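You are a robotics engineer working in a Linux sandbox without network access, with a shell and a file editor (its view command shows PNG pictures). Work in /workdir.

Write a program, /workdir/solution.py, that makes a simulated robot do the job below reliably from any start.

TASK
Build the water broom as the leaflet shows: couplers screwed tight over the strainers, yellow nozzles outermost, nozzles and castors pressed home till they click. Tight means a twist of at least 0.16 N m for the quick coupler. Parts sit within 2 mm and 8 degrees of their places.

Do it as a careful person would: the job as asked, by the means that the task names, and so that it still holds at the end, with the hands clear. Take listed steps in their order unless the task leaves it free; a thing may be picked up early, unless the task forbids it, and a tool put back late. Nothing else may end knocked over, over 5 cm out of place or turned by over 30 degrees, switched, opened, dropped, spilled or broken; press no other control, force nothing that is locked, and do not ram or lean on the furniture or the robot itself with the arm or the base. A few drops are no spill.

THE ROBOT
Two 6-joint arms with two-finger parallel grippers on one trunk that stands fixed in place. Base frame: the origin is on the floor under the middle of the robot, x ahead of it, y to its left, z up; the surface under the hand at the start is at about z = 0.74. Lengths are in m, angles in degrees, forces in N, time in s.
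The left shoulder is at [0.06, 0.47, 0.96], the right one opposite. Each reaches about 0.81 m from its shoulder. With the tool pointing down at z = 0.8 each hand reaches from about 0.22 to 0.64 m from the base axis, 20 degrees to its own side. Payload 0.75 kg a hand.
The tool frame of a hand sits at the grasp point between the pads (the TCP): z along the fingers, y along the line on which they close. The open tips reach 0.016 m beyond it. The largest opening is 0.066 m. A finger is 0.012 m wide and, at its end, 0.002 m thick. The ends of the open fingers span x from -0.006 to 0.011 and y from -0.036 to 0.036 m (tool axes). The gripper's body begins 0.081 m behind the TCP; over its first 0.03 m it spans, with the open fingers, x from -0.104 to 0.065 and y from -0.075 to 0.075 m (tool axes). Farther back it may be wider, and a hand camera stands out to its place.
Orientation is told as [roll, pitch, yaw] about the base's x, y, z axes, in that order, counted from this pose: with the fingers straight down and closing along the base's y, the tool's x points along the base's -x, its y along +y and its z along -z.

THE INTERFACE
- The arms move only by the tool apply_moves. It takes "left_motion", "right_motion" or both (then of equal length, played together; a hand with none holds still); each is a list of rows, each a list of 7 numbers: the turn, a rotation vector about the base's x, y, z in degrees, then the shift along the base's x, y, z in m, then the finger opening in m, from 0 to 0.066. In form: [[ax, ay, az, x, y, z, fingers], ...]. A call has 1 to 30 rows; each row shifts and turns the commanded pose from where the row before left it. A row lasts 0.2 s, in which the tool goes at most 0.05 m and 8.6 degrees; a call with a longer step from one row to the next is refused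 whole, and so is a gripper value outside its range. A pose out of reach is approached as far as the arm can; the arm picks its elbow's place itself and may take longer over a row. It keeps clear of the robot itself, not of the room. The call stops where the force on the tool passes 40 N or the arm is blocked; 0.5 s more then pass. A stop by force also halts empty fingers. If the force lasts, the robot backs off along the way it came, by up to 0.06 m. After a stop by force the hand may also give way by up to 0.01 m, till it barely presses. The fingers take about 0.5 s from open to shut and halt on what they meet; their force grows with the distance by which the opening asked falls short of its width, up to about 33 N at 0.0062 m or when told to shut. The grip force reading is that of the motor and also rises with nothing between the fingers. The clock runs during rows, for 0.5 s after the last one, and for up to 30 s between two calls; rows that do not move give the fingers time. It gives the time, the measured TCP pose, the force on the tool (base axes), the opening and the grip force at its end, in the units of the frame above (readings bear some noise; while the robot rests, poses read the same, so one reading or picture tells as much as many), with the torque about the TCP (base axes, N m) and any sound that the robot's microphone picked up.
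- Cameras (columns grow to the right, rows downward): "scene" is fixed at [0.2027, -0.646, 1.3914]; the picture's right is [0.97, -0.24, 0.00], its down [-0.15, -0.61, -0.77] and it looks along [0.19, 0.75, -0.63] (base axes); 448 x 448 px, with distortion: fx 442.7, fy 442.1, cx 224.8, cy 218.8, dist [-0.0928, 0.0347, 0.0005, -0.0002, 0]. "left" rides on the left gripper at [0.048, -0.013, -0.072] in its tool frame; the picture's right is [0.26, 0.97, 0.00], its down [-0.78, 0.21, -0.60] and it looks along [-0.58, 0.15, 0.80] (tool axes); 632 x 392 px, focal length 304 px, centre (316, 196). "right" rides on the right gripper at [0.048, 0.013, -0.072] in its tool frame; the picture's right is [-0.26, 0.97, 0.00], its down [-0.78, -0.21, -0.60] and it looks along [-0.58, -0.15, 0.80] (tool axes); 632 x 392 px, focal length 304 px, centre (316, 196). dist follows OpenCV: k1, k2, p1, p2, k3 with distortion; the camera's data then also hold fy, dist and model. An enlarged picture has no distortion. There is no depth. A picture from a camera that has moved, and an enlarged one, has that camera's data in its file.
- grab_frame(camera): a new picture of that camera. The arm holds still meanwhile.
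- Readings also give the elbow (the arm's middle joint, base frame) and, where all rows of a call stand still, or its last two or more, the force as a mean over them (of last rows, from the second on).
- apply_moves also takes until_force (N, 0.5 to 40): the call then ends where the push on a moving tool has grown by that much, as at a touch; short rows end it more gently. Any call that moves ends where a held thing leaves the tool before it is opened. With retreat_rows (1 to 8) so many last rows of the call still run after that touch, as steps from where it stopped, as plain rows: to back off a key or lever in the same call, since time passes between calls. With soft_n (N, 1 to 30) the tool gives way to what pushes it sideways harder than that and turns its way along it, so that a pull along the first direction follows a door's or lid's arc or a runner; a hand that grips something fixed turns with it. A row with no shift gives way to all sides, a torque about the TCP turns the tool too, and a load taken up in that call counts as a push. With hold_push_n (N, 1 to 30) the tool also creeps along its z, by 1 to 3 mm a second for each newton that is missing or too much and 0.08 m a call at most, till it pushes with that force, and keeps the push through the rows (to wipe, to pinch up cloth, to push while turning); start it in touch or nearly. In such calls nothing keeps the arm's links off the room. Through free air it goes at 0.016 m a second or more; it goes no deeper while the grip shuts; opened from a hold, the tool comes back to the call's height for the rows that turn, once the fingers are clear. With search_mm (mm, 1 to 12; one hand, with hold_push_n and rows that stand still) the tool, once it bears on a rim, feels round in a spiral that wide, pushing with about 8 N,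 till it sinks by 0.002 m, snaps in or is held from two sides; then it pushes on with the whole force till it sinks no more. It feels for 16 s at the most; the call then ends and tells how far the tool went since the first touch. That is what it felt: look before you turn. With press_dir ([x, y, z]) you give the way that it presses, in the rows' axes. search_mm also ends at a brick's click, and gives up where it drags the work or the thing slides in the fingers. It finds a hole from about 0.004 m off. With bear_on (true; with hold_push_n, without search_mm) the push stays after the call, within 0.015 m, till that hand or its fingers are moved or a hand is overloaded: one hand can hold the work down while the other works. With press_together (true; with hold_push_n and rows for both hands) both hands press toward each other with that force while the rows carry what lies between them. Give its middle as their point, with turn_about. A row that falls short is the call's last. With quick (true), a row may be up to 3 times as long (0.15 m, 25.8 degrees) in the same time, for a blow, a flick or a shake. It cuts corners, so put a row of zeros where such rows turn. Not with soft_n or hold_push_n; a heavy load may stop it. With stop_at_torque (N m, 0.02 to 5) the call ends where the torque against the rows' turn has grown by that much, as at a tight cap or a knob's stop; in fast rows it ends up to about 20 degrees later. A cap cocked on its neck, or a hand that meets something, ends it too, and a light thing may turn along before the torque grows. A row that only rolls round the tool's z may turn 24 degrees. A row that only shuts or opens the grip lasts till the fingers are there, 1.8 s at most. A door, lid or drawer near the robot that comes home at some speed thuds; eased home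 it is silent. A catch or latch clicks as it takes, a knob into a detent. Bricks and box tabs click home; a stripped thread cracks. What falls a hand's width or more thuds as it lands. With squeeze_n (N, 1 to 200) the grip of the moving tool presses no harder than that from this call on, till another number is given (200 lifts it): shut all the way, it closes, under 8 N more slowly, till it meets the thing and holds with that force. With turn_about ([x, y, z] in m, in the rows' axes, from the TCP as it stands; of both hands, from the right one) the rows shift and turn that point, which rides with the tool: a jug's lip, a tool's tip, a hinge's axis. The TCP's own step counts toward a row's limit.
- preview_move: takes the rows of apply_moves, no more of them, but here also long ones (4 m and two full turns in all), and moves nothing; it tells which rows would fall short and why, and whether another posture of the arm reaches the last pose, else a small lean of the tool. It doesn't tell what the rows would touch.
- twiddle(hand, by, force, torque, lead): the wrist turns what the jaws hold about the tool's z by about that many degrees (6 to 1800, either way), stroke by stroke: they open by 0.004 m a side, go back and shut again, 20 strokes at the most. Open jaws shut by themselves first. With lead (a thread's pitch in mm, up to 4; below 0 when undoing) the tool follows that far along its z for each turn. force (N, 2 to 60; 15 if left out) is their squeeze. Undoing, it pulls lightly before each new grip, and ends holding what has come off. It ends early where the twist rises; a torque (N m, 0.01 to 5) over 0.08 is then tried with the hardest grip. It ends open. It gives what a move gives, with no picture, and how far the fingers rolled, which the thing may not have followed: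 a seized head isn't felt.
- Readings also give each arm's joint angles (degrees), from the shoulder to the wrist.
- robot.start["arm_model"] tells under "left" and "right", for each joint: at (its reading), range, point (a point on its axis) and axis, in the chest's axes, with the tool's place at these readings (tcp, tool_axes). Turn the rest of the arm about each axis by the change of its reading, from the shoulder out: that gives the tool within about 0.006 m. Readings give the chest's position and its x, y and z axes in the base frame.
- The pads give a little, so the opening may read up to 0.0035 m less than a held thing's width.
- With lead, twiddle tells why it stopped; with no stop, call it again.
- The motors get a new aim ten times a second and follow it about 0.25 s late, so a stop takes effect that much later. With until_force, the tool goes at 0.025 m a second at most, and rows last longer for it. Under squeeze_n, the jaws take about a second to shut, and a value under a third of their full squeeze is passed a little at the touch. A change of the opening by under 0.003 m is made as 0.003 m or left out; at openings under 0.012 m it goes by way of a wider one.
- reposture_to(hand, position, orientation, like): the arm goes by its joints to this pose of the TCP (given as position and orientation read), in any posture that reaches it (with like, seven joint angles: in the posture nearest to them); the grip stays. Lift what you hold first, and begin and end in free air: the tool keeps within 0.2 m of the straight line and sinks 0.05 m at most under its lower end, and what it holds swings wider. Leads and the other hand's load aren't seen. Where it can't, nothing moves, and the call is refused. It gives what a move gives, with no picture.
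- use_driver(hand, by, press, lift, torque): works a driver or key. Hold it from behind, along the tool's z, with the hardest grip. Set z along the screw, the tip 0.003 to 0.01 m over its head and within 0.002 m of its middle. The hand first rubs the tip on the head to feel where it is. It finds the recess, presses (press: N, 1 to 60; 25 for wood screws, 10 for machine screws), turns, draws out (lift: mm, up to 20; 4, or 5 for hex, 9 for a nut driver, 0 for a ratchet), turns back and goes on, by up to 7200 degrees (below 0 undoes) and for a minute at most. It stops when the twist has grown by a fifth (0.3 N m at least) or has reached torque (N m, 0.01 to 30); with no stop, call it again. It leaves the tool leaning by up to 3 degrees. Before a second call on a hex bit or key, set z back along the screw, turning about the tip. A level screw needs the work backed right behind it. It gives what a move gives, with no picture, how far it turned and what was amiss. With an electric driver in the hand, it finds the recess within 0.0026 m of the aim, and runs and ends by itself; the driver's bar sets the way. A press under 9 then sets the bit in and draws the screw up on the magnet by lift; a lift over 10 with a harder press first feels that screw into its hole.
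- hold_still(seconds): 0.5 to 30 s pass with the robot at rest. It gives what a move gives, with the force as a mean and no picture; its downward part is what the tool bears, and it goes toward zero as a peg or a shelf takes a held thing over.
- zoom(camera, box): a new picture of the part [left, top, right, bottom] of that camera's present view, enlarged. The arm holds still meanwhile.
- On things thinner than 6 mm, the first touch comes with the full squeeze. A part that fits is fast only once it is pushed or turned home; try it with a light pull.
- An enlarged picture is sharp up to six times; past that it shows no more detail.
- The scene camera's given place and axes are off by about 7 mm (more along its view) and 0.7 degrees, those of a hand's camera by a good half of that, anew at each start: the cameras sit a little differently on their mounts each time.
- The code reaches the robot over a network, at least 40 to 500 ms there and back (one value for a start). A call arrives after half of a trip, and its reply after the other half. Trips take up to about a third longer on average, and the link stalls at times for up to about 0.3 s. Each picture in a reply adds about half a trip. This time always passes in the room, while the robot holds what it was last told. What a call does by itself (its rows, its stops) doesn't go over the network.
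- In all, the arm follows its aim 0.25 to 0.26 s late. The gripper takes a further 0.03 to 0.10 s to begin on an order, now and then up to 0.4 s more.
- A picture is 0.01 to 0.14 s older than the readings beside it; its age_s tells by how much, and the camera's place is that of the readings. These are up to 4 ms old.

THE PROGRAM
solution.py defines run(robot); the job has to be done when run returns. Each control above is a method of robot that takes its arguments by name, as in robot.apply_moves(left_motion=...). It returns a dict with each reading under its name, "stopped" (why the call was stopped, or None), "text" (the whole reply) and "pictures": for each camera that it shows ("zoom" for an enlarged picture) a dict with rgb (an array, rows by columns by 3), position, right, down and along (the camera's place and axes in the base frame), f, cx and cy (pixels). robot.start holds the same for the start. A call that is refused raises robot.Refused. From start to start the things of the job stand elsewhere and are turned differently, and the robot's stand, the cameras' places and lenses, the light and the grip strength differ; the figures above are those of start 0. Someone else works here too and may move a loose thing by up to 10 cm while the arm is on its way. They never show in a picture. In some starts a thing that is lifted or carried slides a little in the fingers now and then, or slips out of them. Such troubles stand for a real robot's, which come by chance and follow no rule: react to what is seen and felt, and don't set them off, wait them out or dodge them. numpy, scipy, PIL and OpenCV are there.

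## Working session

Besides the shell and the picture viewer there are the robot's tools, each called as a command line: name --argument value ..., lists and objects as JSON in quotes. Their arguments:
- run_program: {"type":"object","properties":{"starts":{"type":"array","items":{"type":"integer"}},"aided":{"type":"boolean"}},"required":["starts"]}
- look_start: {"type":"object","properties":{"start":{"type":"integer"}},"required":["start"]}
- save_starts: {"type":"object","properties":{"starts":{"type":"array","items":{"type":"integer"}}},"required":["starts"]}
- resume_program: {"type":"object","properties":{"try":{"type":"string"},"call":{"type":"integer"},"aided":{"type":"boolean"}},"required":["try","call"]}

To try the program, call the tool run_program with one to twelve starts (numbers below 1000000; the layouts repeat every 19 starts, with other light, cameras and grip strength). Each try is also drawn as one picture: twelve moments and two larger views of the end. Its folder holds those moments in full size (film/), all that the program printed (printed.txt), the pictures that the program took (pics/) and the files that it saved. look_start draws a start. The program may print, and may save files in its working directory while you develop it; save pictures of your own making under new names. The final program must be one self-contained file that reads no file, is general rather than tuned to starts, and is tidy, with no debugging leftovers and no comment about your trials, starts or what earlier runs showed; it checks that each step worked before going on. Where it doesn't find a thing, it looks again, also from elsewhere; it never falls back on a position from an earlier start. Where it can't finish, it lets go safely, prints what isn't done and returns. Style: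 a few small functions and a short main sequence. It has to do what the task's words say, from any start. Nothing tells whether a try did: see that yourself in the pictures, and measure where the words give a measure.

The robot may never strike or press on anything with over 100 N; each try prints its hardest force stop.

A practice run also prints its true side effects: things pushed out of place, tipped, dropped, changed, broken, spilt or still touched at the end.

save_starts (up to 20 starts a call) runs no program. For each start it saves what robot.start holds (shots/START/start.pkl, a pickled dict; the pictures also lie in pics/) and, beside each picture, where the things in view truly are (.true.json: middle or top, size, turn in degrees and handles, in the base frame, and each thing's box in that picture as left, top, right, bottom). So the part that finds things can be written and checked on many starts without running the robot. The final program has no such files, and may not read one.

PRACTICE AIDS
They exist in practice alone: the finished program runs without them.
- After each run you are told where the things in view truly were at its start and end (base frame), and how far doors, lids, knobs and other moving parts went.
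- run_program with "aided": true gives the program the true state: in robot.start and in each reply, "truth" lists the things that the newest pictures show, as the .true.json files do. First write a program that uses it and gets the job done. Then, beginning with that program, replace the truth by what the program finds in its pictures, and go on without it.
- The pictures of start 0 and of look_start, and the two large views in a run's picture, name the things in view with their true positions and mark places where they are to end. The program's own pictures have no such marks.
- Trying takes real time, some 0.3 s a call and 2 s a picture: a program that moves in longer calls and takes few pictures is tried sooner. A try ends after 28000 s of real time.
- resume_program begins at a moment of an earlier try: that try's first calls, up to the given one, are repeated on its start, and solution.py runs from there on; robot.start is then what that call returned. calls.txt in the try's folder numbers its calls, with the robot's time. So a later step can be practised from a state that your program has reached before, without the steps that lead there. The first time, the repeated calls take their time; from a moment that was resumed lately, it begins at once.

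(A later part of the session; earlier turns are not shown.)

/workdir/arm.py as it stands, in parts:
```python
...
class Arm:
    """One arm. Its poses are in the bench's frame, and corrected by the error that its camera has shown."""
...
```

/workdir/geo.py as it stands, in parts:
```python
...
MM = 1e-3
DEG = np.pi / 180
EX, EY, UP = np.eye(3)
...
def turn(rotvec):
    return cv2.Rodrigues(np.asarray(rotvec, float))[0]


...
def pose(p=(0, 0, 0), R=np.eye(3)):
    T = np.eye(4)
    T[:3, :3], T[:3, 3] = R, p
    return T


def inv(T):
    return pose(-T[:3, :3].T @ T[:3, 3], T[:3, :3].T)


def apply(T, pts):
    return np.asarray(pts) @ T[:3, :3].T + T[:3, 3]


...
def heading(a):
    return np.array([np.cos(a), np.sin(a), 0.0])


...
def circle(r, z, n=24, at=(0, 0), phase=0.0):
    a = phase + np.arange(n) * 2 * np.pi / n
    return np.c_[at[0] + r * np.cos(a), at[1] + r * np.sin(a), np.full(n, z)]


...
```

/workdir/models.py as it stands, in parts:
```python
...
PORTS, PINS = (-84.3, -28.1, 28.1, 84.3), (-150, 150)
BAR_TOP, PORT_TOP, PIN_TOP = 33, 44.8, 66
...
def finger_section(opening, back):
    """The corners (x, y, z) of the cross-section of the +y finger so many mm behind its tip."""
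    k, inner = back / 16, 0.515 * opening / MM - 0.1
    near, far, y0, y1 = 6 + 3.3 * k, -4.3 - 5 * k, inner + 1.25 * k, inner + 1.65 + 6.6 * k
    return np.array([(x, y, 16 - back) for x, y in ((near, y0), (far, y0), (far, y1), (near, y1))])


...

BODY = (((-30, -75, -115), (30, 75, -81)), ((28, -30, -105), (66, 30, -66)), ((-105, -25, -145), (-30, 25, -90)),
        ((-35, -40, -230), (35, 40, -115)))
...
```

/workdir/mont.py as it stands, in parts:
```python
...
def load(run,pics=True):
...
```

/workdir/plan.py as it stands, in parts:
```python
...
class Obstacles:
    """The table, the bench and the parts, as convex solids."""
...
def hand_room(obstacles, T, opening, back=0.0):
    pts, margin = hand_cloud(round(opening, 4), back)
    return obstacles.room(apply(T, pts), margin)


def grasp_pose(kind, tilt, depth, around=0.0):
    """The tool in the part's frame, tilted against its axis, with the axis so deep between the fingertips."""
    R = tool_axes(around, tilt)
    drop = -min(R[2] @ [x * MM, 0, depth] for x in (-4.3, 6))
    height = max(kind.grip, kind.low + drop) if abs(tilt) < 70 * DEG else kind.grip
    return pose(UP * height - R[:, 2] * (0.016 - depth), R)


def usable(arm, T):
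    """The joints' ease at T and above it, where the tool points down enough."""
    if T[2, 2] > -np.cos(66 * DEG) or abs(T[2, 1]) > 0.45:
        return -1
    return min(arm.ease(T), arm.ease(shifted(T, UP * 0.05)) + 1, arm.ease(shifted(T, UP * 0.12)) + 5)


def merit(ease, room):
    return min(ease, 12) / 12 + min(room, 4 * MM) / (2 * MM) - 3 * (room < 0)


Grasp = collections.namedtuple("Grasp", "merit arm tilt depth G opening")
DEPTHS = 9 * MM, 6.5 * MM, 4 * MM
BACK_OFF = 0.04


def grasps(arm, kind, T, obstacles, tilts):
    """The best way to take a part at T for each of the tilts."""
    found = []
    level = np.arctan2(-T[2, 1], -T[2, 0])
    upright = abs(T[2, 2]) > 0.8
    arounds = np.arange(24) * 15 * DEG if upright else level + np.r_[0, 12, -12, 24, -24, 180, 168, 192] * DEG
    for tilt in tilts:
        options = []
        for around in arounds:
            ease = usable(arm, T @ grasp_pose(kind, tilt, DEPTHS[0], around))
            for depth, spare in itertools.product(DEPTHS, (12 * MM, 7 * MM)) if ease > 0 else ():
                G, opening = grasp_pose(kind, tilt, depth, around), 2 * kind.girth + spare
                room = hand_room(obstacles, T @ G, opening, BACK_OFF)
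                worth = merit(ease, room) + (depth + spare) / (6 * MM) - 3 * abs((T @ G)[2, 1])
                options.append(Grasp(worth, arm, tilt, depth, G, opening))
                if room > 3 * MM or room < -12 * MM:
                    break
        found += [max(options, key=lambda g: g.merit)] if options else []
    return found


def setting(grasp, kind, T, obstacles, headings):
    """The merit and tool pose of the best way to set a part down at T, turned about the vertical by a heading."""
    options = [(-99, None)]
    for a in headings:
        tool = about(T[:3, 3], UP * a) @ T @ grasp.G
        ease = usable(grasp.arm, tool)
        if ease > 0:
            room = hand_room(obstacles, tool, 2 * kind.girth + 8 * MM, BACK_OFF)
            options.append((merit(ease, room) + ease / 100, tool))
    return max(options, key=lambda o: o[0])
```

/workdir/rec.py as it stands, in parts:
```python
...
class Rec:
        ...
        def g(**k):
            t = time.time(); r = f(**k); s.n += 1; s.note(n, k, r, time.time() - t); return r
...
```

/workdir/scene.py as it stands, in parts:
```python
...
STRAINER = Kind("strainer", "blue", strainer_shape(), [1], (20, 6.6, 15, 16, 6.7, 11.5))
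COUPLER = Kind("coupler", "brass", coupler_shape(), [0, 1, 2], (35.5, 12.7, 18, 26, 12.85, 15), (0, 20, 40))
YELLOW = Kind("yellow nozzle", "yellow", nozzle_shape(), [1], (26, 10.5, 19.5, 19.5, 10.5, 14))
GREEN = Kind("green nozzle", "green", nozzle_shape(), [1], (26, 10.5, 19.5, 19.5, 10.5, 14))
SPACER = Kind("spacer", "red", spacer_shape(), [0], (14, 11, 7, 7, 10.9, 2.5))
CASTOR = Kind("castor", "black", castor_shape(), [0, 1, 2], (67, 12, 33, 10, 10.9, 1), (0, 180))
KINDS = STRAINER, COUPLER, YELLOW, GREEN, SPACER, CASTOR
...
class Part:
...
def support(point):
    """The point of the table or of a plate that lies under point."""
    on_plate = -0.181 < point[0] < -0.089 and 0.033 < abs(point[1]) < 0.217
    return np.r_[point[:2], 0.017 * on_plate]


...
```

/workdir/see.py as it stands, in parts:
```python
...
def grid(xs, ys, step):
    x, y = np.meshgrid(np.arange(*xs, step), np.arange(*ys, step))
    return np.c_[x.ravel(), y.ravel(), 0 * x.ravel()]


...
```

View /workdir/v/a.png

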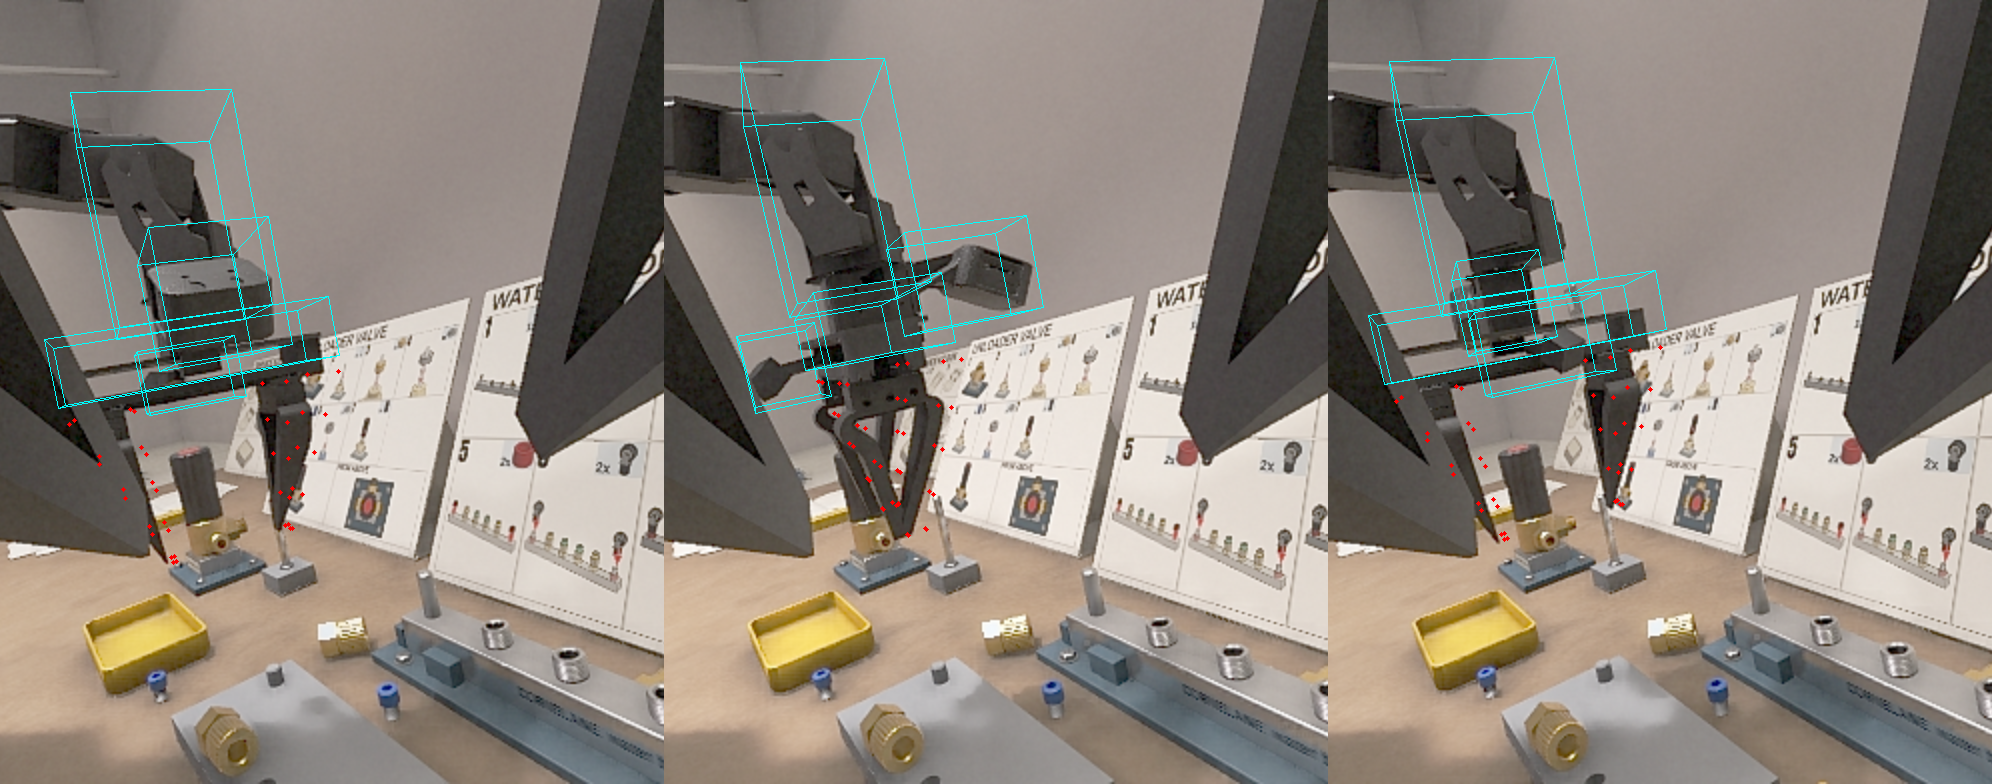

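```bash
cd /workdir; python3 - <<'EOF'
s=open('models.py').read()
s=s.replace("    k, inner = back / 16, 0.515","    k, inner = min(back, 72) / 16, 0.515")
s=s.replace("((28, -30, -105), (66, 30, -66))","((28, -27, -98), (66, 27, -68))")
open('models.py','w').write(s)
s=open('plan.py').read()
s=s.replace('''    arounds = np.arange(24) * 15 * DEG if upright else level + np.r_[0, 12, -12, 24, -24, 180, 168, 192] * DEG
''','''    arounds = HEADINGS if upright else level + np.r_[0, 12, -12, 24, -24, 180, 168, 192, 156, 204] * DEG
    if kind is CASTOR:
        arounds = [a * DEG + side for a in (0, 10, -10, 20, -20) for side in (-np.pi / 2, np.pi / 2)]
''').replace('''BACK_OFF = 0.04
''','''BACK_OFF = 0.04
HEADINGS = np.arange(24) * 15 * DEG
SEATING_TILTS = np.array([25, 33, 40, 46, 52, 57, 62]) * DEG
CARRYING_TILTS = np.array([0, 15, -15, 30, -30, 45, 55, 70, -70, 90, -90, 110, -110, 125, -125, 135, -135, 145]) * DEG
GOOD = 1.5
''').replace('"merit arm tilt depth G opening"','"merit arm tilt around G opening"')
s=s.replace('''                worth = merit(ease, room) + (depth + spare) / (6 * MM) - 3 * abs((T @ G)[2, 1])
                options.append(Grasp(worth, arm, tilt, depth, G, opening))
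''','''                worth = merit(ease, room) + (depth + spare / 2 - 15 * MM) / (6 * MM) - 3 * abs((T @ G)[2, 1])
                options.append(Grasp(worth, arm, tilt, around, G, opening))
''')
a=s.index('def setting')
s=s[:a]+'''def setting(arm, kind, G, poses, obstacles):
    """The merit and the tool pose of the best of the poses to set a part down in."""
    options = [(-99, None)]
    for T in poses:
        ease = usable(arm, T @ G)
        if ease > 0:
            room = hand_room(obstacles, T @ G, 2 * kind.girth + 8 * MM, BACK_OFF)
            options.append((merit(ease, room) + ease / 100, T @ G))
    return max(options, key=lambda o: o[0])


def seatings(kind, point):
    turns = np.array([90, 87, 93, -90, -87, -93]) * DEG if kind is CASTOR else HEADINGS
    return [pose(point, turn(UP * a)) for a in turns]


Move = collections.namedtuple("Move", "merit part grasp tool direct")


class Planner:
    """Finds the next move that brings a part of some kind to a seat: straight there, or by a resting place
    from which it can be taken in a better way or by the other arm."""

    def __init__(self, arms, parts, kind, seat):
        self.arms, self.parts, self.kind, self.seat = arms, parts, kind, seat
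        fitted = Obstacles([p for p in parts if p.seat is not None and np.linalg.norm((p.T[:3, 3] - seat)[:2]) > 0.01])
        arounds = (70 * DEG, 90 * DEG, 110 * DEG) if kind is CASTOR else (0,)
        self.tilts = {arm: [tilt for tilt in SEATING_TILTS if any(
            setting(arm, kind, grasp_pose(kind, tilt, DEPTHS[0], a), seatings(kind, seat), fitted)[0] > 0
            for a in arounds)] for arm in arms}

    def direct(self, part, T, obstacles, seat_obstacles):
        moves = [Move(-99, part, None, None, True)]
        for arm in self.arms:
            for grasp in grasps(arm, self.kind, T, obstacles, self.tilts[arm]):
                if grasp.merit > min(moves[-1].merit, 0):
                    worth, tool = setting(arm, self.kind, grasp.G, seatings(self.kind, self.seat), seat_obstacles)
                    moves.append(Move(min(worth, grasp.merit) + 0.1 * (worth + grasp.merit) - 0.5 * grasp.tilt,
                                      part, grasp, tool, True))
                    moves.sort(key=lambda m: m.merit)
        return moves[-1]

    def resting_places(self, others):
        places = [support(p) for p in grid((-0.255, -0.1), (-0.2, 0.26), 0.02)]
        flat = [p for p in places if all(support(p + d)[2] == p[2] for d in circle(0.6 * self.kind.height + 0.008, 0, 8))
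                and (p[2] == 0 or (p[0] > -0.14 and abs(p[1]) < 0.16 and self.kind is not CASTOR))]
        space = [min([np.linalg.norm((o.centre - p)[:2]) - o.kind.height / 2 for o in others] + [0.08]) for p in flat]
        middle = apply(self.arms[0].base, np.zeros(3))[1]
        ranked, chosen = sorted(zip(flat, space), key=lambda f: 0.1 * abs(f[0][1] - middle) - f[1]), []
        for p, room in ranked:
            if room > 0.6 * self.kind.height + 0.008 and all(np.linalg.norm(p - c) > 0.05 for c in chosen):
                chosen.append(p)
        return chosen[:8]

    def rests(self, grasp, point):
        """The poses in which a part held by grasp can be left at point."""
        kind, side = self.kind, grasp.around + np.pi * (grasp.tilt < 0)
        if kind is CASTOR:
            side = np.sign(np.sin(side)) * np.pi / 2
        if abs(grasp.tilt) < 50 * DEG and kind in (STRAINER, COUPLER, SPACER):
            return [pose(point, turn(UP * a)) for a in HEADINGS[::4]]
        if kind is SPACER and abs(grasp.tilt) < 60 * DEG:
            return [pose(point, turn(UP * a)) for a in HEADINGS[::2]]
        return [pose(point + UP * kind.radius - heading(a) * kind.height / 2,
                     turn(UP * a) @ turn(EY * np.pi / 2) @ turn(-UP * side)) for a in HEADINGS[::2]]

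    def relay(self, part, others, obstacles, seat_obstacles):
        firsts = [g for arm in self.arms for g in grasps(arm, self.kind, part.T, obstacles, CARRYING_TILTS)]
        best = Move(-99, part, None, None, False)
        firsts = sorted(firsts, key=lambda g: 0.3 * (part.T @ g.G)[2, 2] - g.merit)[:5]
        for point in self.resting_places(others):
            onward = {}
            for grasp in firsts:
                for T in self.rests(grasp, point) if grasp.merit > best.merit + 0.1 else ():
                    worth, tool = setting(grasp.arm, self.kind, grasp.G, [T], obstacles)
                    if worth > best.merit + 0.1:
                        key = tuple(T[:3, 2].round(2))
                        if key not in onward:
                            onward[key] = self.direct(part, T, obstacles, seat_obstacles).merit
                        best = max(best, Move(min(worth, grasp.merit, onward[key]), part, grasp, tool, False),
                                   key=lambda m: m.merit)
            if best.merit > min(GOOD + 0.5, firsts[0].merit - 0.2 if firsts else -100):
                break
        return best

    def best(self):
        """The best move for any loose part of the kind."""
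        loose = [p for p in self.parts if p.kind is self.kind and p.seat is None]
        moves, scenes = [], []
        for part in loose:
            others = [p for p in self.parts if p is not part]
            scenes.append((part, others, Obstacles(others), Obstacles(
                [p for p in others if p.seat is None or np.linalg.norm((p.T[:3, 3] - self.seat)[:2]) > 0.01])))
            moves.append(self.direct(part, part.T, *scenes[-1][2:]))

        def worth(move):
            return move.merit - 0.8 * (not move.direct) - 0.5 * move.part.failures

        for scene in scenes:
            if max(map(worth, moves)) < GOOD - 0.5:
                moves.append(self.relay(*scene))
        return max(moves, key=worth, default=None)
'''
open('plan.py','w').write(s)
EOF
cat > t9.py <<'EOF'
from dev import pickle,np
from plan import *
import sys,time,json
KN={'jet strainer':STRAINER,'quick coupler':COUPLER,'yellow nozzle':YELLOW,'green nozzle':GREEN,'height spacer':SPACER,'swivel castor':CASTOR}
def fake(hand,B):
    a=Arm.__new__(Arm); a.hand=hand; a.side=1 if hand=='left' else -1; a.shoulder=np.array([0.06,0.47*a.side,0.96]); a.base=inv(B); a.error=np.zeros(6); return a
S=pickle.load(open(f'runs/{sys.argv[1]}/state.pkl','rb')); arms=[fake(h,inv(S['arms'][0][0])) for h in ('left','right')]
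parts=[Part([k for k in KINDS if k.name==n][0],T) for n,T in S['parts']]
steps=[(STRAINER,y,PORT_TOP-11) for y in PORTS]+[(COUPLER,y,35) for y in PORTS]+[(k,y,57.5) for k,y in zip((YELLOW,GREEN,GREEN,YELLOW),PORTS)]+[(SPACER,y,33) for y in PINS]+[(CASTOR,y,47) for y in PINS]
for kind,y,z in steps:
    seat=np.array([0,y,z])*MM; t0=time.time(); P=Planner(arms,parts,kind,seat); out=f'{kind.name} {y} '
    for k in range(3):
        m=P.best()
        if m is None or m.grasp is None: out+='NONE'; break
        out+=f'| {m.grasp.arm.hand[0]} tilt {m.grasp.tilt/DEG:.0f} m {m.merit:.1f}/{m.grasp.merit:.1f} {"direct" if m.direct else "relay"} {(m.part.centre*1e3).round()} '
        m.part.T=m.tool@inv(m.grasp.G)
        if m.direct: m.part.seat=y; break
    print(out,round(time.time()-t0,1))
EOF
export OMP_NUM_THREADS=1 OPENBLAS_NUM_THREADS=1; python3 t9.py 010_start16
```

```text
strainer -84.3 | r tilt 25 m 2.2/3.0 direct [-224. -104.   11.]  1.7
strainer -28.1 | r tilt 57 m 2.1/2.7 direct [-211.   25.   10.]  1.6
strainer 28.1 | l tilt 52 m 2.1/3.0 direct [-228.  136.   12.]  1.2
strainer 84.3 | l tilt 25 m 2.2/2.9 direct [-47.   5.  10.]  0.6
coupler -84.3 | l tilt 57 m 2.1/2.2 direct [-119.  167.   28.]  0.7
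coupler -28.1 | l tilt 62 m 2.1/2.1 direct [-239.   95.   11.]  0.7
coupler 28.1 | r tilt 52 m -4.6/-4.0 direct [-107.   14.   11.]  3.0
coupler 84.3 | l tilt 90 m -5.0/-5.0 relay [-128.  289.   12.] | l tilt 62 m 2.6/2.6 direct [-235.  120.   13.]  2.1
yellow nozzle -84.3 | l tilt 57 m 2.1/2.2 direct [-221.  262.   10.]  0.3
green nozzle -28.1 | r tilt 57 m 2.2/2.2 direct [-260.   27.   10.]  0.3
green nozzle 28.1 | r tilt -110 m 2.2/2.2 relay [   9. -247.   10.] | l tilt 52 m 2.2/2.2 direct [-255.   40.   11.]  1.2
yellow nozzle 84.3 | r tilt 62 m 2.1/2.1 direct [-172. -268.   10.]  0.2
spacer -150 | r tilt 15 m 1.9/2.0 relay [-46. -44.   9.] | r tilt 25 m 1.9/2.0 direct [-255.   40.    7.]  10.2
spacer 150 | r tilt 110 m 1.7/2.6 relay [-190.  -25.   13.] | l tilt 46 m 1.7/2.2 direct [-255.  -20.   11.]  9.2
castor -150 | r tilt 52 m 2.6/2.5 direct [-237. -194.   12.]  0.1
castor 150 | l tilt 90 m 2.3/2.3 relay [-105.   82.   28.] | l tilt 62 m 2.5/2.5 direct [-255.  -20.   12.]  0.8
```

```bash
cd /workdir && ls && wc -l geo.py models.py see.py arm.py scene.py plan.py task.py rec.py e2.py build.py
```

```text
an1.py
an2.py
an3.py
arm.py
b.txt
ba.py
barcal.py
barcal2.py
barviews.pkl
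build.py
dev.py
e1.py
e2.py
fing.py
geo.py
lib0.py
lib1.py
models.py
mont.py
partcal.py
partcal2.py
partcal3.py
partviews.pkl
partviews2.pkl
pics
plan.py
rec.py
runs
scene.py
see.py
shots
solution.py
start0
t1.pkl
t1.py
t2.pkl
t2.py
t3.py
t4.py
t5.py
t6.py
t7.py
t8.py
t9.py
task.py
top.py
v
zooms.pkl
  286 geo.py
  111 models.py
   82 see.py
  175 arm.py
  170 scene.py
  194 plan.py
   75 task.py
   15 rec.py
   16 e2.py
    7 build.py
 1131 total
```

```bash
cd /workdir && cat geo.py models.py
```

```text
import collections
import functools
import itertools

import cv2
import numpy as np
from scipy.spatial import ConvexHull
from scipy.spatial.transform import Rotation

MM = 1e-3
DEG = np.pi / 180
EX, EY, UP = np.eye(3)


# ---------------------------------------------------------------- rigid poses (4 x 4 matrices)

def unit(v):
    return v / np.maximum(np.linalg.norm(v, axis=-1, keepdims=True), 1e-12)


def turn(rotvec):
    return cv2.Rodrigues(np.asarray(rotvec, float))[0]


def rotvec(R):
    return Rotation.from_matrix(R).as_rotvec()


def angle(a, b):
    return np.arccos(np.clip(np.dot(unit(a), unit(b)), -1, 1))


def pose(p=(0, 0, 0), R=np.eye(3)):
    T = np.eye(4)
    T[:3, :3], T[:3, 3] = R, p
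    return T


def inv(T):
    return pose(-T[:3, :3].T @ T[:3, 3], T[:3, :3].T)


def apply(T, pts):
    return np.asarray(pts) @ T[:3, :3].T + T[:3, 3]


def shifted(T, d):
    return pose(T[:3, 3] + d, T[:3, :3])


def nudged(T, x):
    """T turned by x[:3] about its own origin and shifted by x[3:], both in the outer axes."""
    return pose(T[:3, 3] + x[3:], turn(x[:3]) @ T[:3, :3])


def gap(A, B):
    """The nudge that takes B to A."""
    return np.r_[rotvec(A[:3, :3] @ B[:3, :3].T), A[:3, 3] - B[:3, 3]]


def about(point, rv):
    """The rotation rv about a point."""
    R = turn(rv)
    return pose(point - R @ point, R)


def frame(p, z, x=EX):
    """A pose at p with the given z axis and its x axis as near x as can be."""
    z = unit(np.asarray(z, float))
    y = np.cross(z, x)
    y = unit(y if np.linalg.norm(y) > 1e-3 else np.cross(z, EY))
    return pose(p, np.c_[np.cross(y, z), y, z])


def heading(a):
    return np.array([np.cos(a), np.sin(a), 0.0])


# ---------------------------------------------------------------- shapes

def circle(r, z, n=24, at=(0, 0), phase=0.0):
    a = phase + np.arange(n) * 2 * np.pi / n
    return np.c_[at[0] + r * np.cos(a), at[1] + r * np.sin(a), np.full(n, z)]


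class Shape:
    """Convex solids, and the edges by which they are known in a picture. Built in mm, kept in m."""

    def __init__(self, step=1.5):
        self.step = step
        self.solids, self.corners, self.tubes = [], [], []
        self.pts, self.dirs = np.zeros((0, 3)), np.zeros((0, 3))

    def solid(self, corners):
        corners = np.asarray(corners, float) * MM
        self.solids.append(np.unique(ConvexHull(corners).equations.round(7), axis=0))
        self.corners.append(corners)
        return self

    def mark(self, pts, dirs):
        self.pts, self.dirs = np.r_[self.pts, pts * MM], np.r_[self.dirs, unit(dirs)]
        return self

    def line(self, a, b, n=None):
        a, b = np.array(a, float), np.array(b, float)
        n = n or max(2, round(np.linalg.norm(b - a) / self.step))
        return self.mark(a + np.outer((np.arange(n) + 0.5) / n, b - a), np.tile(b - a, (n, 1)))

    def ring(self, r, z, at=(0, 0), T=np.eye(4)):
        n = max(16, round(2 * np.pi * r / self.step))
        return self.mark(apply(T, circle(r, z, n, at)), circle(1, 0, n, phase=np.pi / 2) @ T[:3, :3].T)

    def lathe(self, profile, rings=(), at=(0, 0), T=np.eye(4)):
        """A convex turned solid with the profile [(r, z), ...]; rings are the (r, z) of its sharp edges."""
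        self.solid(apply(T, np.vstack([circle(r, z, 20, at) for r, z in profile])))
        for (r0, z0), (r1, z1) in zip(profile, profile[1:]):
            if r0 == r1:
                self.tubes.append((*apply(T, [(*at, z0), (*at, z1)]) * MM, r0 * MM))
        for r, z in rings:
            self.ring(r, z, at, T)
        return self

    def prism(self, bottom, top, rims=(0, 1), sides=True):
        bottom, top = np.array(bottom, float), np.array(top, float)
        self.solid(np.r_[bottom, top])
        for i in range(len(top)):
            for k in rims:
                self.line((bottom, top)[k][i - 1], (bottom, top)[k][i])
            if sides:
                self.line(bottom[i], top[i])
        return self

    def box(self, xs, ys, zs, **kw):
        plan = [(xs[0], ys[0]), (xs[1], ys[0]), (xs[1], ys[1]), (xs[0], ys[1])]
        return self.prism(*([(*c, z) for c in plan] for z in zs), **kw)

    def edges(self, eye):
        """Points and directions of the sharp edges and of the outlines seen from eye."""
        pts, dirs = [self.pts], [self.dirs]
        for a, b, r in self.tubes:
            axis, n = unit(b - a), max(2, round(np.linalg.norm(b - a) / MM / self.step))
            out = eye - a - axis * ((eye - a) @ axis)
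            cos = r / max(np.linalg.norm(out), 1e-9)
            if cos < 0.9:
                for side in (-1, 1):
                    rim = r * (cos * unit(out) + side * np.sqrt(1 - cos * cos) * np.cross(axis, unit(out)))
                    pts.append(a + rim + np.outer((np.arange(n) + 0.5) / n, b - a))
                    dirs.append(np.tile(axis, (n, 1)))
        return np.vstack(pts), np.vstack(dirs)

    def hides(self, pts, eye, grow=-0.1 * MM):
        """Which points lie behind a solid, seen from eye."""
        hidden = np.zeros(len(pts), bool)
        for planes in self.solids:
            start = planes[:, :3] @ eye + planes[:, 3] - grow
            rate = (pts - eye) @ planes[:, :3].T
            t = -start / np.where(np.abs(rate) < 1e-12, 1e-12, rate)
            enter = np.where(rate < 0, t, 0).max(1)
            hidden |= enter < np.where(rate >= 0, t, 1).min(1).clip(None, 1)
        return hidden

    def distance(self, pts):
        """Roughly how far each point is from the shape; below 0 inside."""
        return np.min([(pts @ p[:, :3].T + p[:, 3]).max(1) for p in self.solids], axis=0)


# ---------------------------------------------------------------- pictures and edge fitting

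class Picture:
    """A pinhole picture; its camera frame has x to the right, y down and z along the view."""

    def __init__(self, data):
        self.rgb, self.f, self.centre = np.asarray(data["rgb"]), data["f"], np.array([data["cx"], data["cy"]]) - 0.5
        axes = Rotation.from_matrix(np.c_[data["right"], data["down"], data["along"]]).as_matrix()
        self.read = pose(data["position"], axes)
        self.size = np.array(self.rgb.shape[1::-1])
        self.smooth = cv2.GaussianBlur(self.rgb.astype(np.float32), (0, 0), 0.8)
        self.nearest = None

    def project(self, pts):
        return self.centre + self.f * pts[..., :2] / np.maximum(pts[..., 2:], 1e-3)

    def ray(self, uv):
        uv = (np.asarray(uv, float) - self.centre) / self.f
        return np.concatenate([uv, np.ones_like(uv[..., :1])], -1)

    def inside(self, uv, border=3):
        return ((uv > border) & (uv < self.size - 1 - border)).all(-1)

    def sample(self, uv, image=None):
        flat = uv.reshape(len(uv), -1, 2).astype(np.float32)
        out = cv2.remap(self.smooth if image is None else image, flat, None, cv2.INTER_LINEAR,
                        borderMode=cv2.BORDER_REPLICATE)
        return out.reshape(uv.shape[:-1] + out.shape[2:])

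    def nearest_edges(self):
        """For eight directions and every pixel, the nearest edge pixel of about that direction."""
        if self.nearest is None:
            gx, gy = (cv2.Sobel(np.sqrt(self.smooth + 8) * 20, cv2.CV_32F, *d) for d in ((1, 0), (0, 1)))
            best = np.argmax(gx * gx + gy * gy, 2)[..., None]
            gx, gy = (np.take_along_axis(g, best, 2)[..., 0] for g in (gx, gy))
            edge = cv2.Canny(gx.astype(np.int16), gy.astype(np.int16), 20, 40, L2gradient=True) > 0
            way = np.arctan2(gy, gx) * 8 / np.pi
            self.nearest = np.full((8, *edge.shape, 2), -999, np.int16)
            for k in range(8):
                mask = edge & (np.abs((way - k + 4) % 8 - 4) < 0.9)
                if mask.any():
                    labels = cv2.distanceTransformWithLabels((~mask).astype(np.uint8), cv2.DIST_L2, 3,
                                                             labelType=cv2.DIST_LABEL_PIXEL)[1]
                    self.nearest[k] = np.argwhere(mask)[:, ::-1][labels - 1]
        return self.nearest


class Trace:
    """The visible edge points of posed shapes in one picture, and how they move with a nudge about pivot."""

    def __init__(self, pic, things, pivot, screens=(), spacing=3.0):
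        pts, dirs, steps = [], [], []
        for shape, T in things:
            p, d = shape.edges(inv(T)[:3, 3])
            pts.append(apply(T, p))
            dirs.append(d @ T[:3, :3].T)
            steps.append(np.full(len(p), shape.step * MM))
        pts, dirs, steps = np.vstack(pts), np.vstack(dirs), np.concatenate(steps)
        uv = pic.project(pts)
        along = pic.project(pts + dirs * steps[:, None]) - uv
        dense = np.cumsum(np.minimum(np.linalg.norm(along, axis=1) / spacing, 1)) // 1
        keep = np.flatnonzero((np.diff(dense, prepend=0) > 0) & pic.inside(uv) & (pts[:, 2] > 0.02))
        for shape, T, grow in [(*t, -0.1 * MM) for t in things] + list(screens):
            keep = keep[~shape.hides(apply(inv(T), pts[keep]), inv(T)[:3, 3], grow)]
        self.pic, self.pts, self.uv = pic, pts[keep], uv[keep]
        self.along = unit(along[keep])
        self.normal = self.along[:, ::-1] * [-1, 1]
        moves = np.concatenate([np.cross(np.eye(3)[:, None], self.pts - pivot),
                                np.broadcast_to(np.eye(3)[:, None], (3, len(keep), 3))])
        depth = self.pts[:, 2:]
        self.flow = (pic.f * (moves[..., :2] - moves[..., 2:] * self.pts[:, :2] / depth) / depth).transpose(1, 2, 0)
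        self.rate = np.einsum("nc,nck->nk", self.normal, self.flow)

    def chamfer(self, xs):
        """For a batch of nudges: the way across to the nearest like edge, and the distance to it."""
        uv = self.uv + np.einsum("nck,mk->mnc", self.flow, xs, optimize=True)
        cell = np.clip(np.rint(uv).astype(int), 0, self.pic.size - 1)
        way = np.rint(np.arctan2(self.normal[:, 1], self.normal[:, 0]) * 8 / np.pi).astype(int) % 8
        d = self.pic.nearest_edges()[way, cell[..., 1], cell[..., 0]] - uv
        return (d * self.normal).sum(2), np.sqrt((d * d).sum(2))

    def peaks(self, reach):
        """Places and strengths of the edges that cross each point's normal within reach pixels."""
        offsets = np.arange(-reach - 2, reach + 3)
        strip = (self.uv[:, None, None] + offsets[:, None, None] * self.normal[:, None, None]
                 + np.array([-1.5, 0, 1.5])[:, None] * self.along[:, None, None])
        colour = np.sqrt(self.pic.sample(strip) + 8).mean(2) * 20
        slope = np.linalg.norm(colour[:, 2:] - colour[:, :-2], axis=2) / 2
        before, mid, after = slope[:, :-2], slope[:, 1:-1], slope[:, 2:]
        fine = (after - before) / np.maximum(2 * (2 * mid - before - after), 1e-6)
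        return offsets[2:-2] + fine.clip(-0.5, 0.5), ((mid >= before) & (mid > after)) * mid ** 2 / (mid ** 2 + 30)


def search(trace, spread, tries=120):
    """The nudge within about spread (a 6 x k matrix of standard deviations) that lays the trace on edges."""
    rate = trace.rate @ spread
    z = np.random.default_rng(0).normal(size=(tries, spread.shape[1]))
    z[0] = 0
    for sigma in (8, 8, 6, 5, 4, 3, 3, 2, 2, 1.5):
        across, far = trace.chamfer(z @ spread.T)
        w = 0.05 / sigma ** 2 / (1 + (far / sigma) ** 2) ** 2
        H = (w[:, None] * rate.T) @ rate + np.eye(z.shape[1])
        z += np.linalg.solve(H, ((w * across) @ rate - z)[..., None])[..., 0]
    far = trace.chamfer(z @ spread.T)[1]
    return spread @ z[np.argmax(np.exp(-far ** 2 / 4.5).sum(1) - 0.004 * len(rate) * (z * z).sum(1))]


def polish(traces, spread, so_far, reach):
    """Sub-pixel fit. Gives the nudge, the share of points that found an edge, and the fit's information."""
    rate = np.vstack([t.rate for t in traces])
    places, strength = (np.vstack(v) for v in zip(*(t.peaks(reach) for t in traces)))
    A, z0, z = rate @ spread, np.linalg.pinv(spread) @ so_far, np.zeros(spread.shape[1])
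    for sigma in np.geomspace(reach / 2, 0.8, 8):
        miss = places - (A @ z)[:, None]
        like = strength * np.exp(-0.5 * (miss / sigma) ** 2)
        share = like / (like.sum(1, keepdims=True) + 0.15)
        w = share.sum(1) * 0.2 / sigma ** 2
        z += np.linalg.solve((A.T * w) @ A + np.eye(len(z)), A.T @ (share * miss).sum(1) * 0.2 / sigma ** 2 - z - z0)
    found = (strength * (np.abs(places - (A @ z)[:, None]) < 1.5)).max(1)
    return spread @ z, found.mean(), (rate.T * w) @ rate
from geo import *


# ---------------------------------------------------------------- the things, in mm; a part's z is up when it is fitted

def chamfered(r, z0, z1, c0, c1):
    return [(r - c0, z0), (r, z0 + c0), (r, z1 - c1), (r - c1, z1)]


def strainer_shape():
    head = chamfered(6.7, 11, 20.2, 0.2, 1)
    return Shape(0.7).lathe([(4.7, 0), (4.7, 11)], [(4.7, 0)]).lathe(head, [*head[1:], (3.45, 20.2)])


def coupler_shape():
    shape = Shape(0.9).prism(circle(14, 0, 6), circle(14, 12.85, 6)).ring(9.1, 0)
    shape.lathe([(10.9, 12.85), (10.9, 16.75)], [(10.9, 12.85)])
    return shape.lathe([(12.85, 16.75), (12.85, 34.8), (12.2, 35.5)], [(12.85, 16.75), (12.2, 35.5), (6.85, 35.5)])


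def nozzle_shape():
    plug, head = [(4.3, 0), (5.5, 1.2), (5.5, 13)], chamfered(10.5, 13, 26.15, 0.85, 1)
    return Shape(0.8).lathe(plug, [*plug, (5.5, 5.15), (5.5, 8.2)]).lathe(head, [*head, (8.3, 26.15)])


def spacer_shape():
    body = [(10.9, 0), (10.9, 13.7)]
    return Shape(0.8).lathe(body, [*body, (6.37, 0), (6.37, 13.7)])


def castor_shape():
    shape = Shape(1.2).lathe([(10.9, 0), (10.9, 21.2)], [(10.9, 0), (7.05, 0)])
    shape.lathe([(12.4, 21.2), (12.4, 25.3)], [(12.4, 21.2)])
    tyre = chamfered(19, -8.45, 8.45, 2.5, 2.5)
    shape.lathe(tyre, [*tyre[1:3], (12, -8.45), (12, 8.45)], T=pose((3, 0, 48.25), turn(EX * np.pi / 2)))
    shape.box((-10.95, 10.95), (-11.4, 11.4), (25.3, 27.3), rims=(0,), sides=False)
    cheek = [(-10.95, 27.3), (10.95, 27.3), (8.8, 50.5), (3, 55.8), (-2.8, 50.5)]
    for side in (-1, 1):
        shape.prism(*([(x, side * y, z) for x, z in cheek] for y in (8.45, 11.4)), rims=(1,), sides=False)
    return shape


PORTS, PINS = (-84.3, -28.1, 28.1, 84.3), (-150, 150)
BAR_TOP, PORT_TOP, PIN_TOP = 33, 44.8, 66


def bench_shape():
    """The bar in its fixture and what stands round it. The origin is on the table under the bar's middle."""
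    shape = Shape(1.5).box((-35.4, 36.2), (-189.7, 189.7), (0, 6.2))
    shape.box((-15.1, 15.1), (-169.7, 169.7), (6.2, BAR_TOP), rims=(1,))
    for side in (-1, 1):
        shape.box((-14.9, 14.9), (side * 170.5, side * 181.3), (6.2, 21.2))
        for front in (-1, 1):
            shape.box((front * 15.7, front * 26.1), (side * 104.5, side * 132), (6.2, 21.2))
    for y in PORTS:
        port = [(8.4, BAR_TOP), (8.4, PORT_TOP - 1.1), (7.3, PORT_TOP)]
        shape.lathe(port, [port[0], port[2], (5.9, PORT_TOP)], (0, y))
    for y in PINS:
        pin = [(5.9, BAR_TOP), (5.9, PIN_TOP - 1.6), (4.6, PIN_TOP)]
        shape.lathe(pin, pin, (0, y))
    for side in (-1, 1):
        shape.box((-180.8, -88.7), (side * 33, side * 217), (0, 17))
        shape.lathe([(5, 17), (5, 29)], [(5, 17)], (-110.5, side * 194))
        for y in (56, 102, 148, 194):
            shape.ring(5.3, 17, (-158.6, side * y))
    shape.box((-27, 17), (377, 421), (0, 20))
    return shape


def finger_section(opening, back):
    """The corners (x, y, z) of the cross-section of the +y finger so many mm behind its tip."""
    k, inner = min(back, 72) / 16, 0.515 * opening / MM - 0.1
    near, far, y0, y1 = 6 + 3.3 * k, -4.3 - 5 * k, inner + 1.25 * k, inner + 1.65 + 6.6 * k
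    return np.array([(x, y, 16 - back) for x, y in ((near, y0), (far, y0), (far, y1), (near, y1))])


def fingers_shape(opening):
    shape = Shape(0.7)
    for side in (-1, 1):
        tip, mid, root = (finger_section(opening, back) * [1, side, 1] for back in (0, 16, 72))
        shape.solid(np.r_[tip, root + np.outer([1, 0, 0, 1], [4, 0, 0])]).line(tip[0], tip[3], 4).line(tip[0], tip[1], 12)
        shape.line(tip[1], mid[1], 20).line(tip[3], mid[3], 20)
    return shape


def surroundings_shape():
    """Room to stay out of: scrap dish, piston, valve, brass inlet and leaflets."""
    shape = Shape()
    for xs, ys, top in (((-212, -117), (310, 458), 28), ((-15, 5), (389, 409), 110), ((-110, 10), (465, 620), 150),
                        ((15, 60), (-10, 10), 32)):
        shape.solid([(x, y, z) for x in xs for y in ys for z in (0, top)])
    return shape.solid([(x, y, z) for x, z in ((60, 0), (160, 280), (400, 0)) for y in (-300, 700)])


BODY = (((-30, -75, -115), (30, 75, -81)), ((28, -27, -98), (66, 27, -68)), ((-105, -25, -145), (-30, 25, -90)),
        ((-35, -40, -230), (35, 40, -115)))


def hand_points(opening):
    """Points all over the gripper, in the tool's frame."""
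    pts = []
    for back in (0, 2, 5, 9, 14, 20, 27, 35, 44, 54, 65, 76, 88):
        corners = finger_section(opening, back)
        for a, b in zip(corners, np.roll(corners, 1, 0)):
            row = np.linspace(a, b, int(np.linalg.norm(b - a) / (3 + back / 10)) + 2)[1:]
            pts += [row, row * [1, -1, 1]]
    for lo, hi in BODY:
        axes = [np.linspace(a, b, int((b - a) / 12) + 2) for a, b in zip(lo, hi)]
        block = np.stack(np.meshgrid(*axes), -1).reshape(-1, 3)
        pts.append(block[(np.isclose(block, lo) | np.isclose(block, hi)).any(1)])
    return np.vstack(pts) * MM
```

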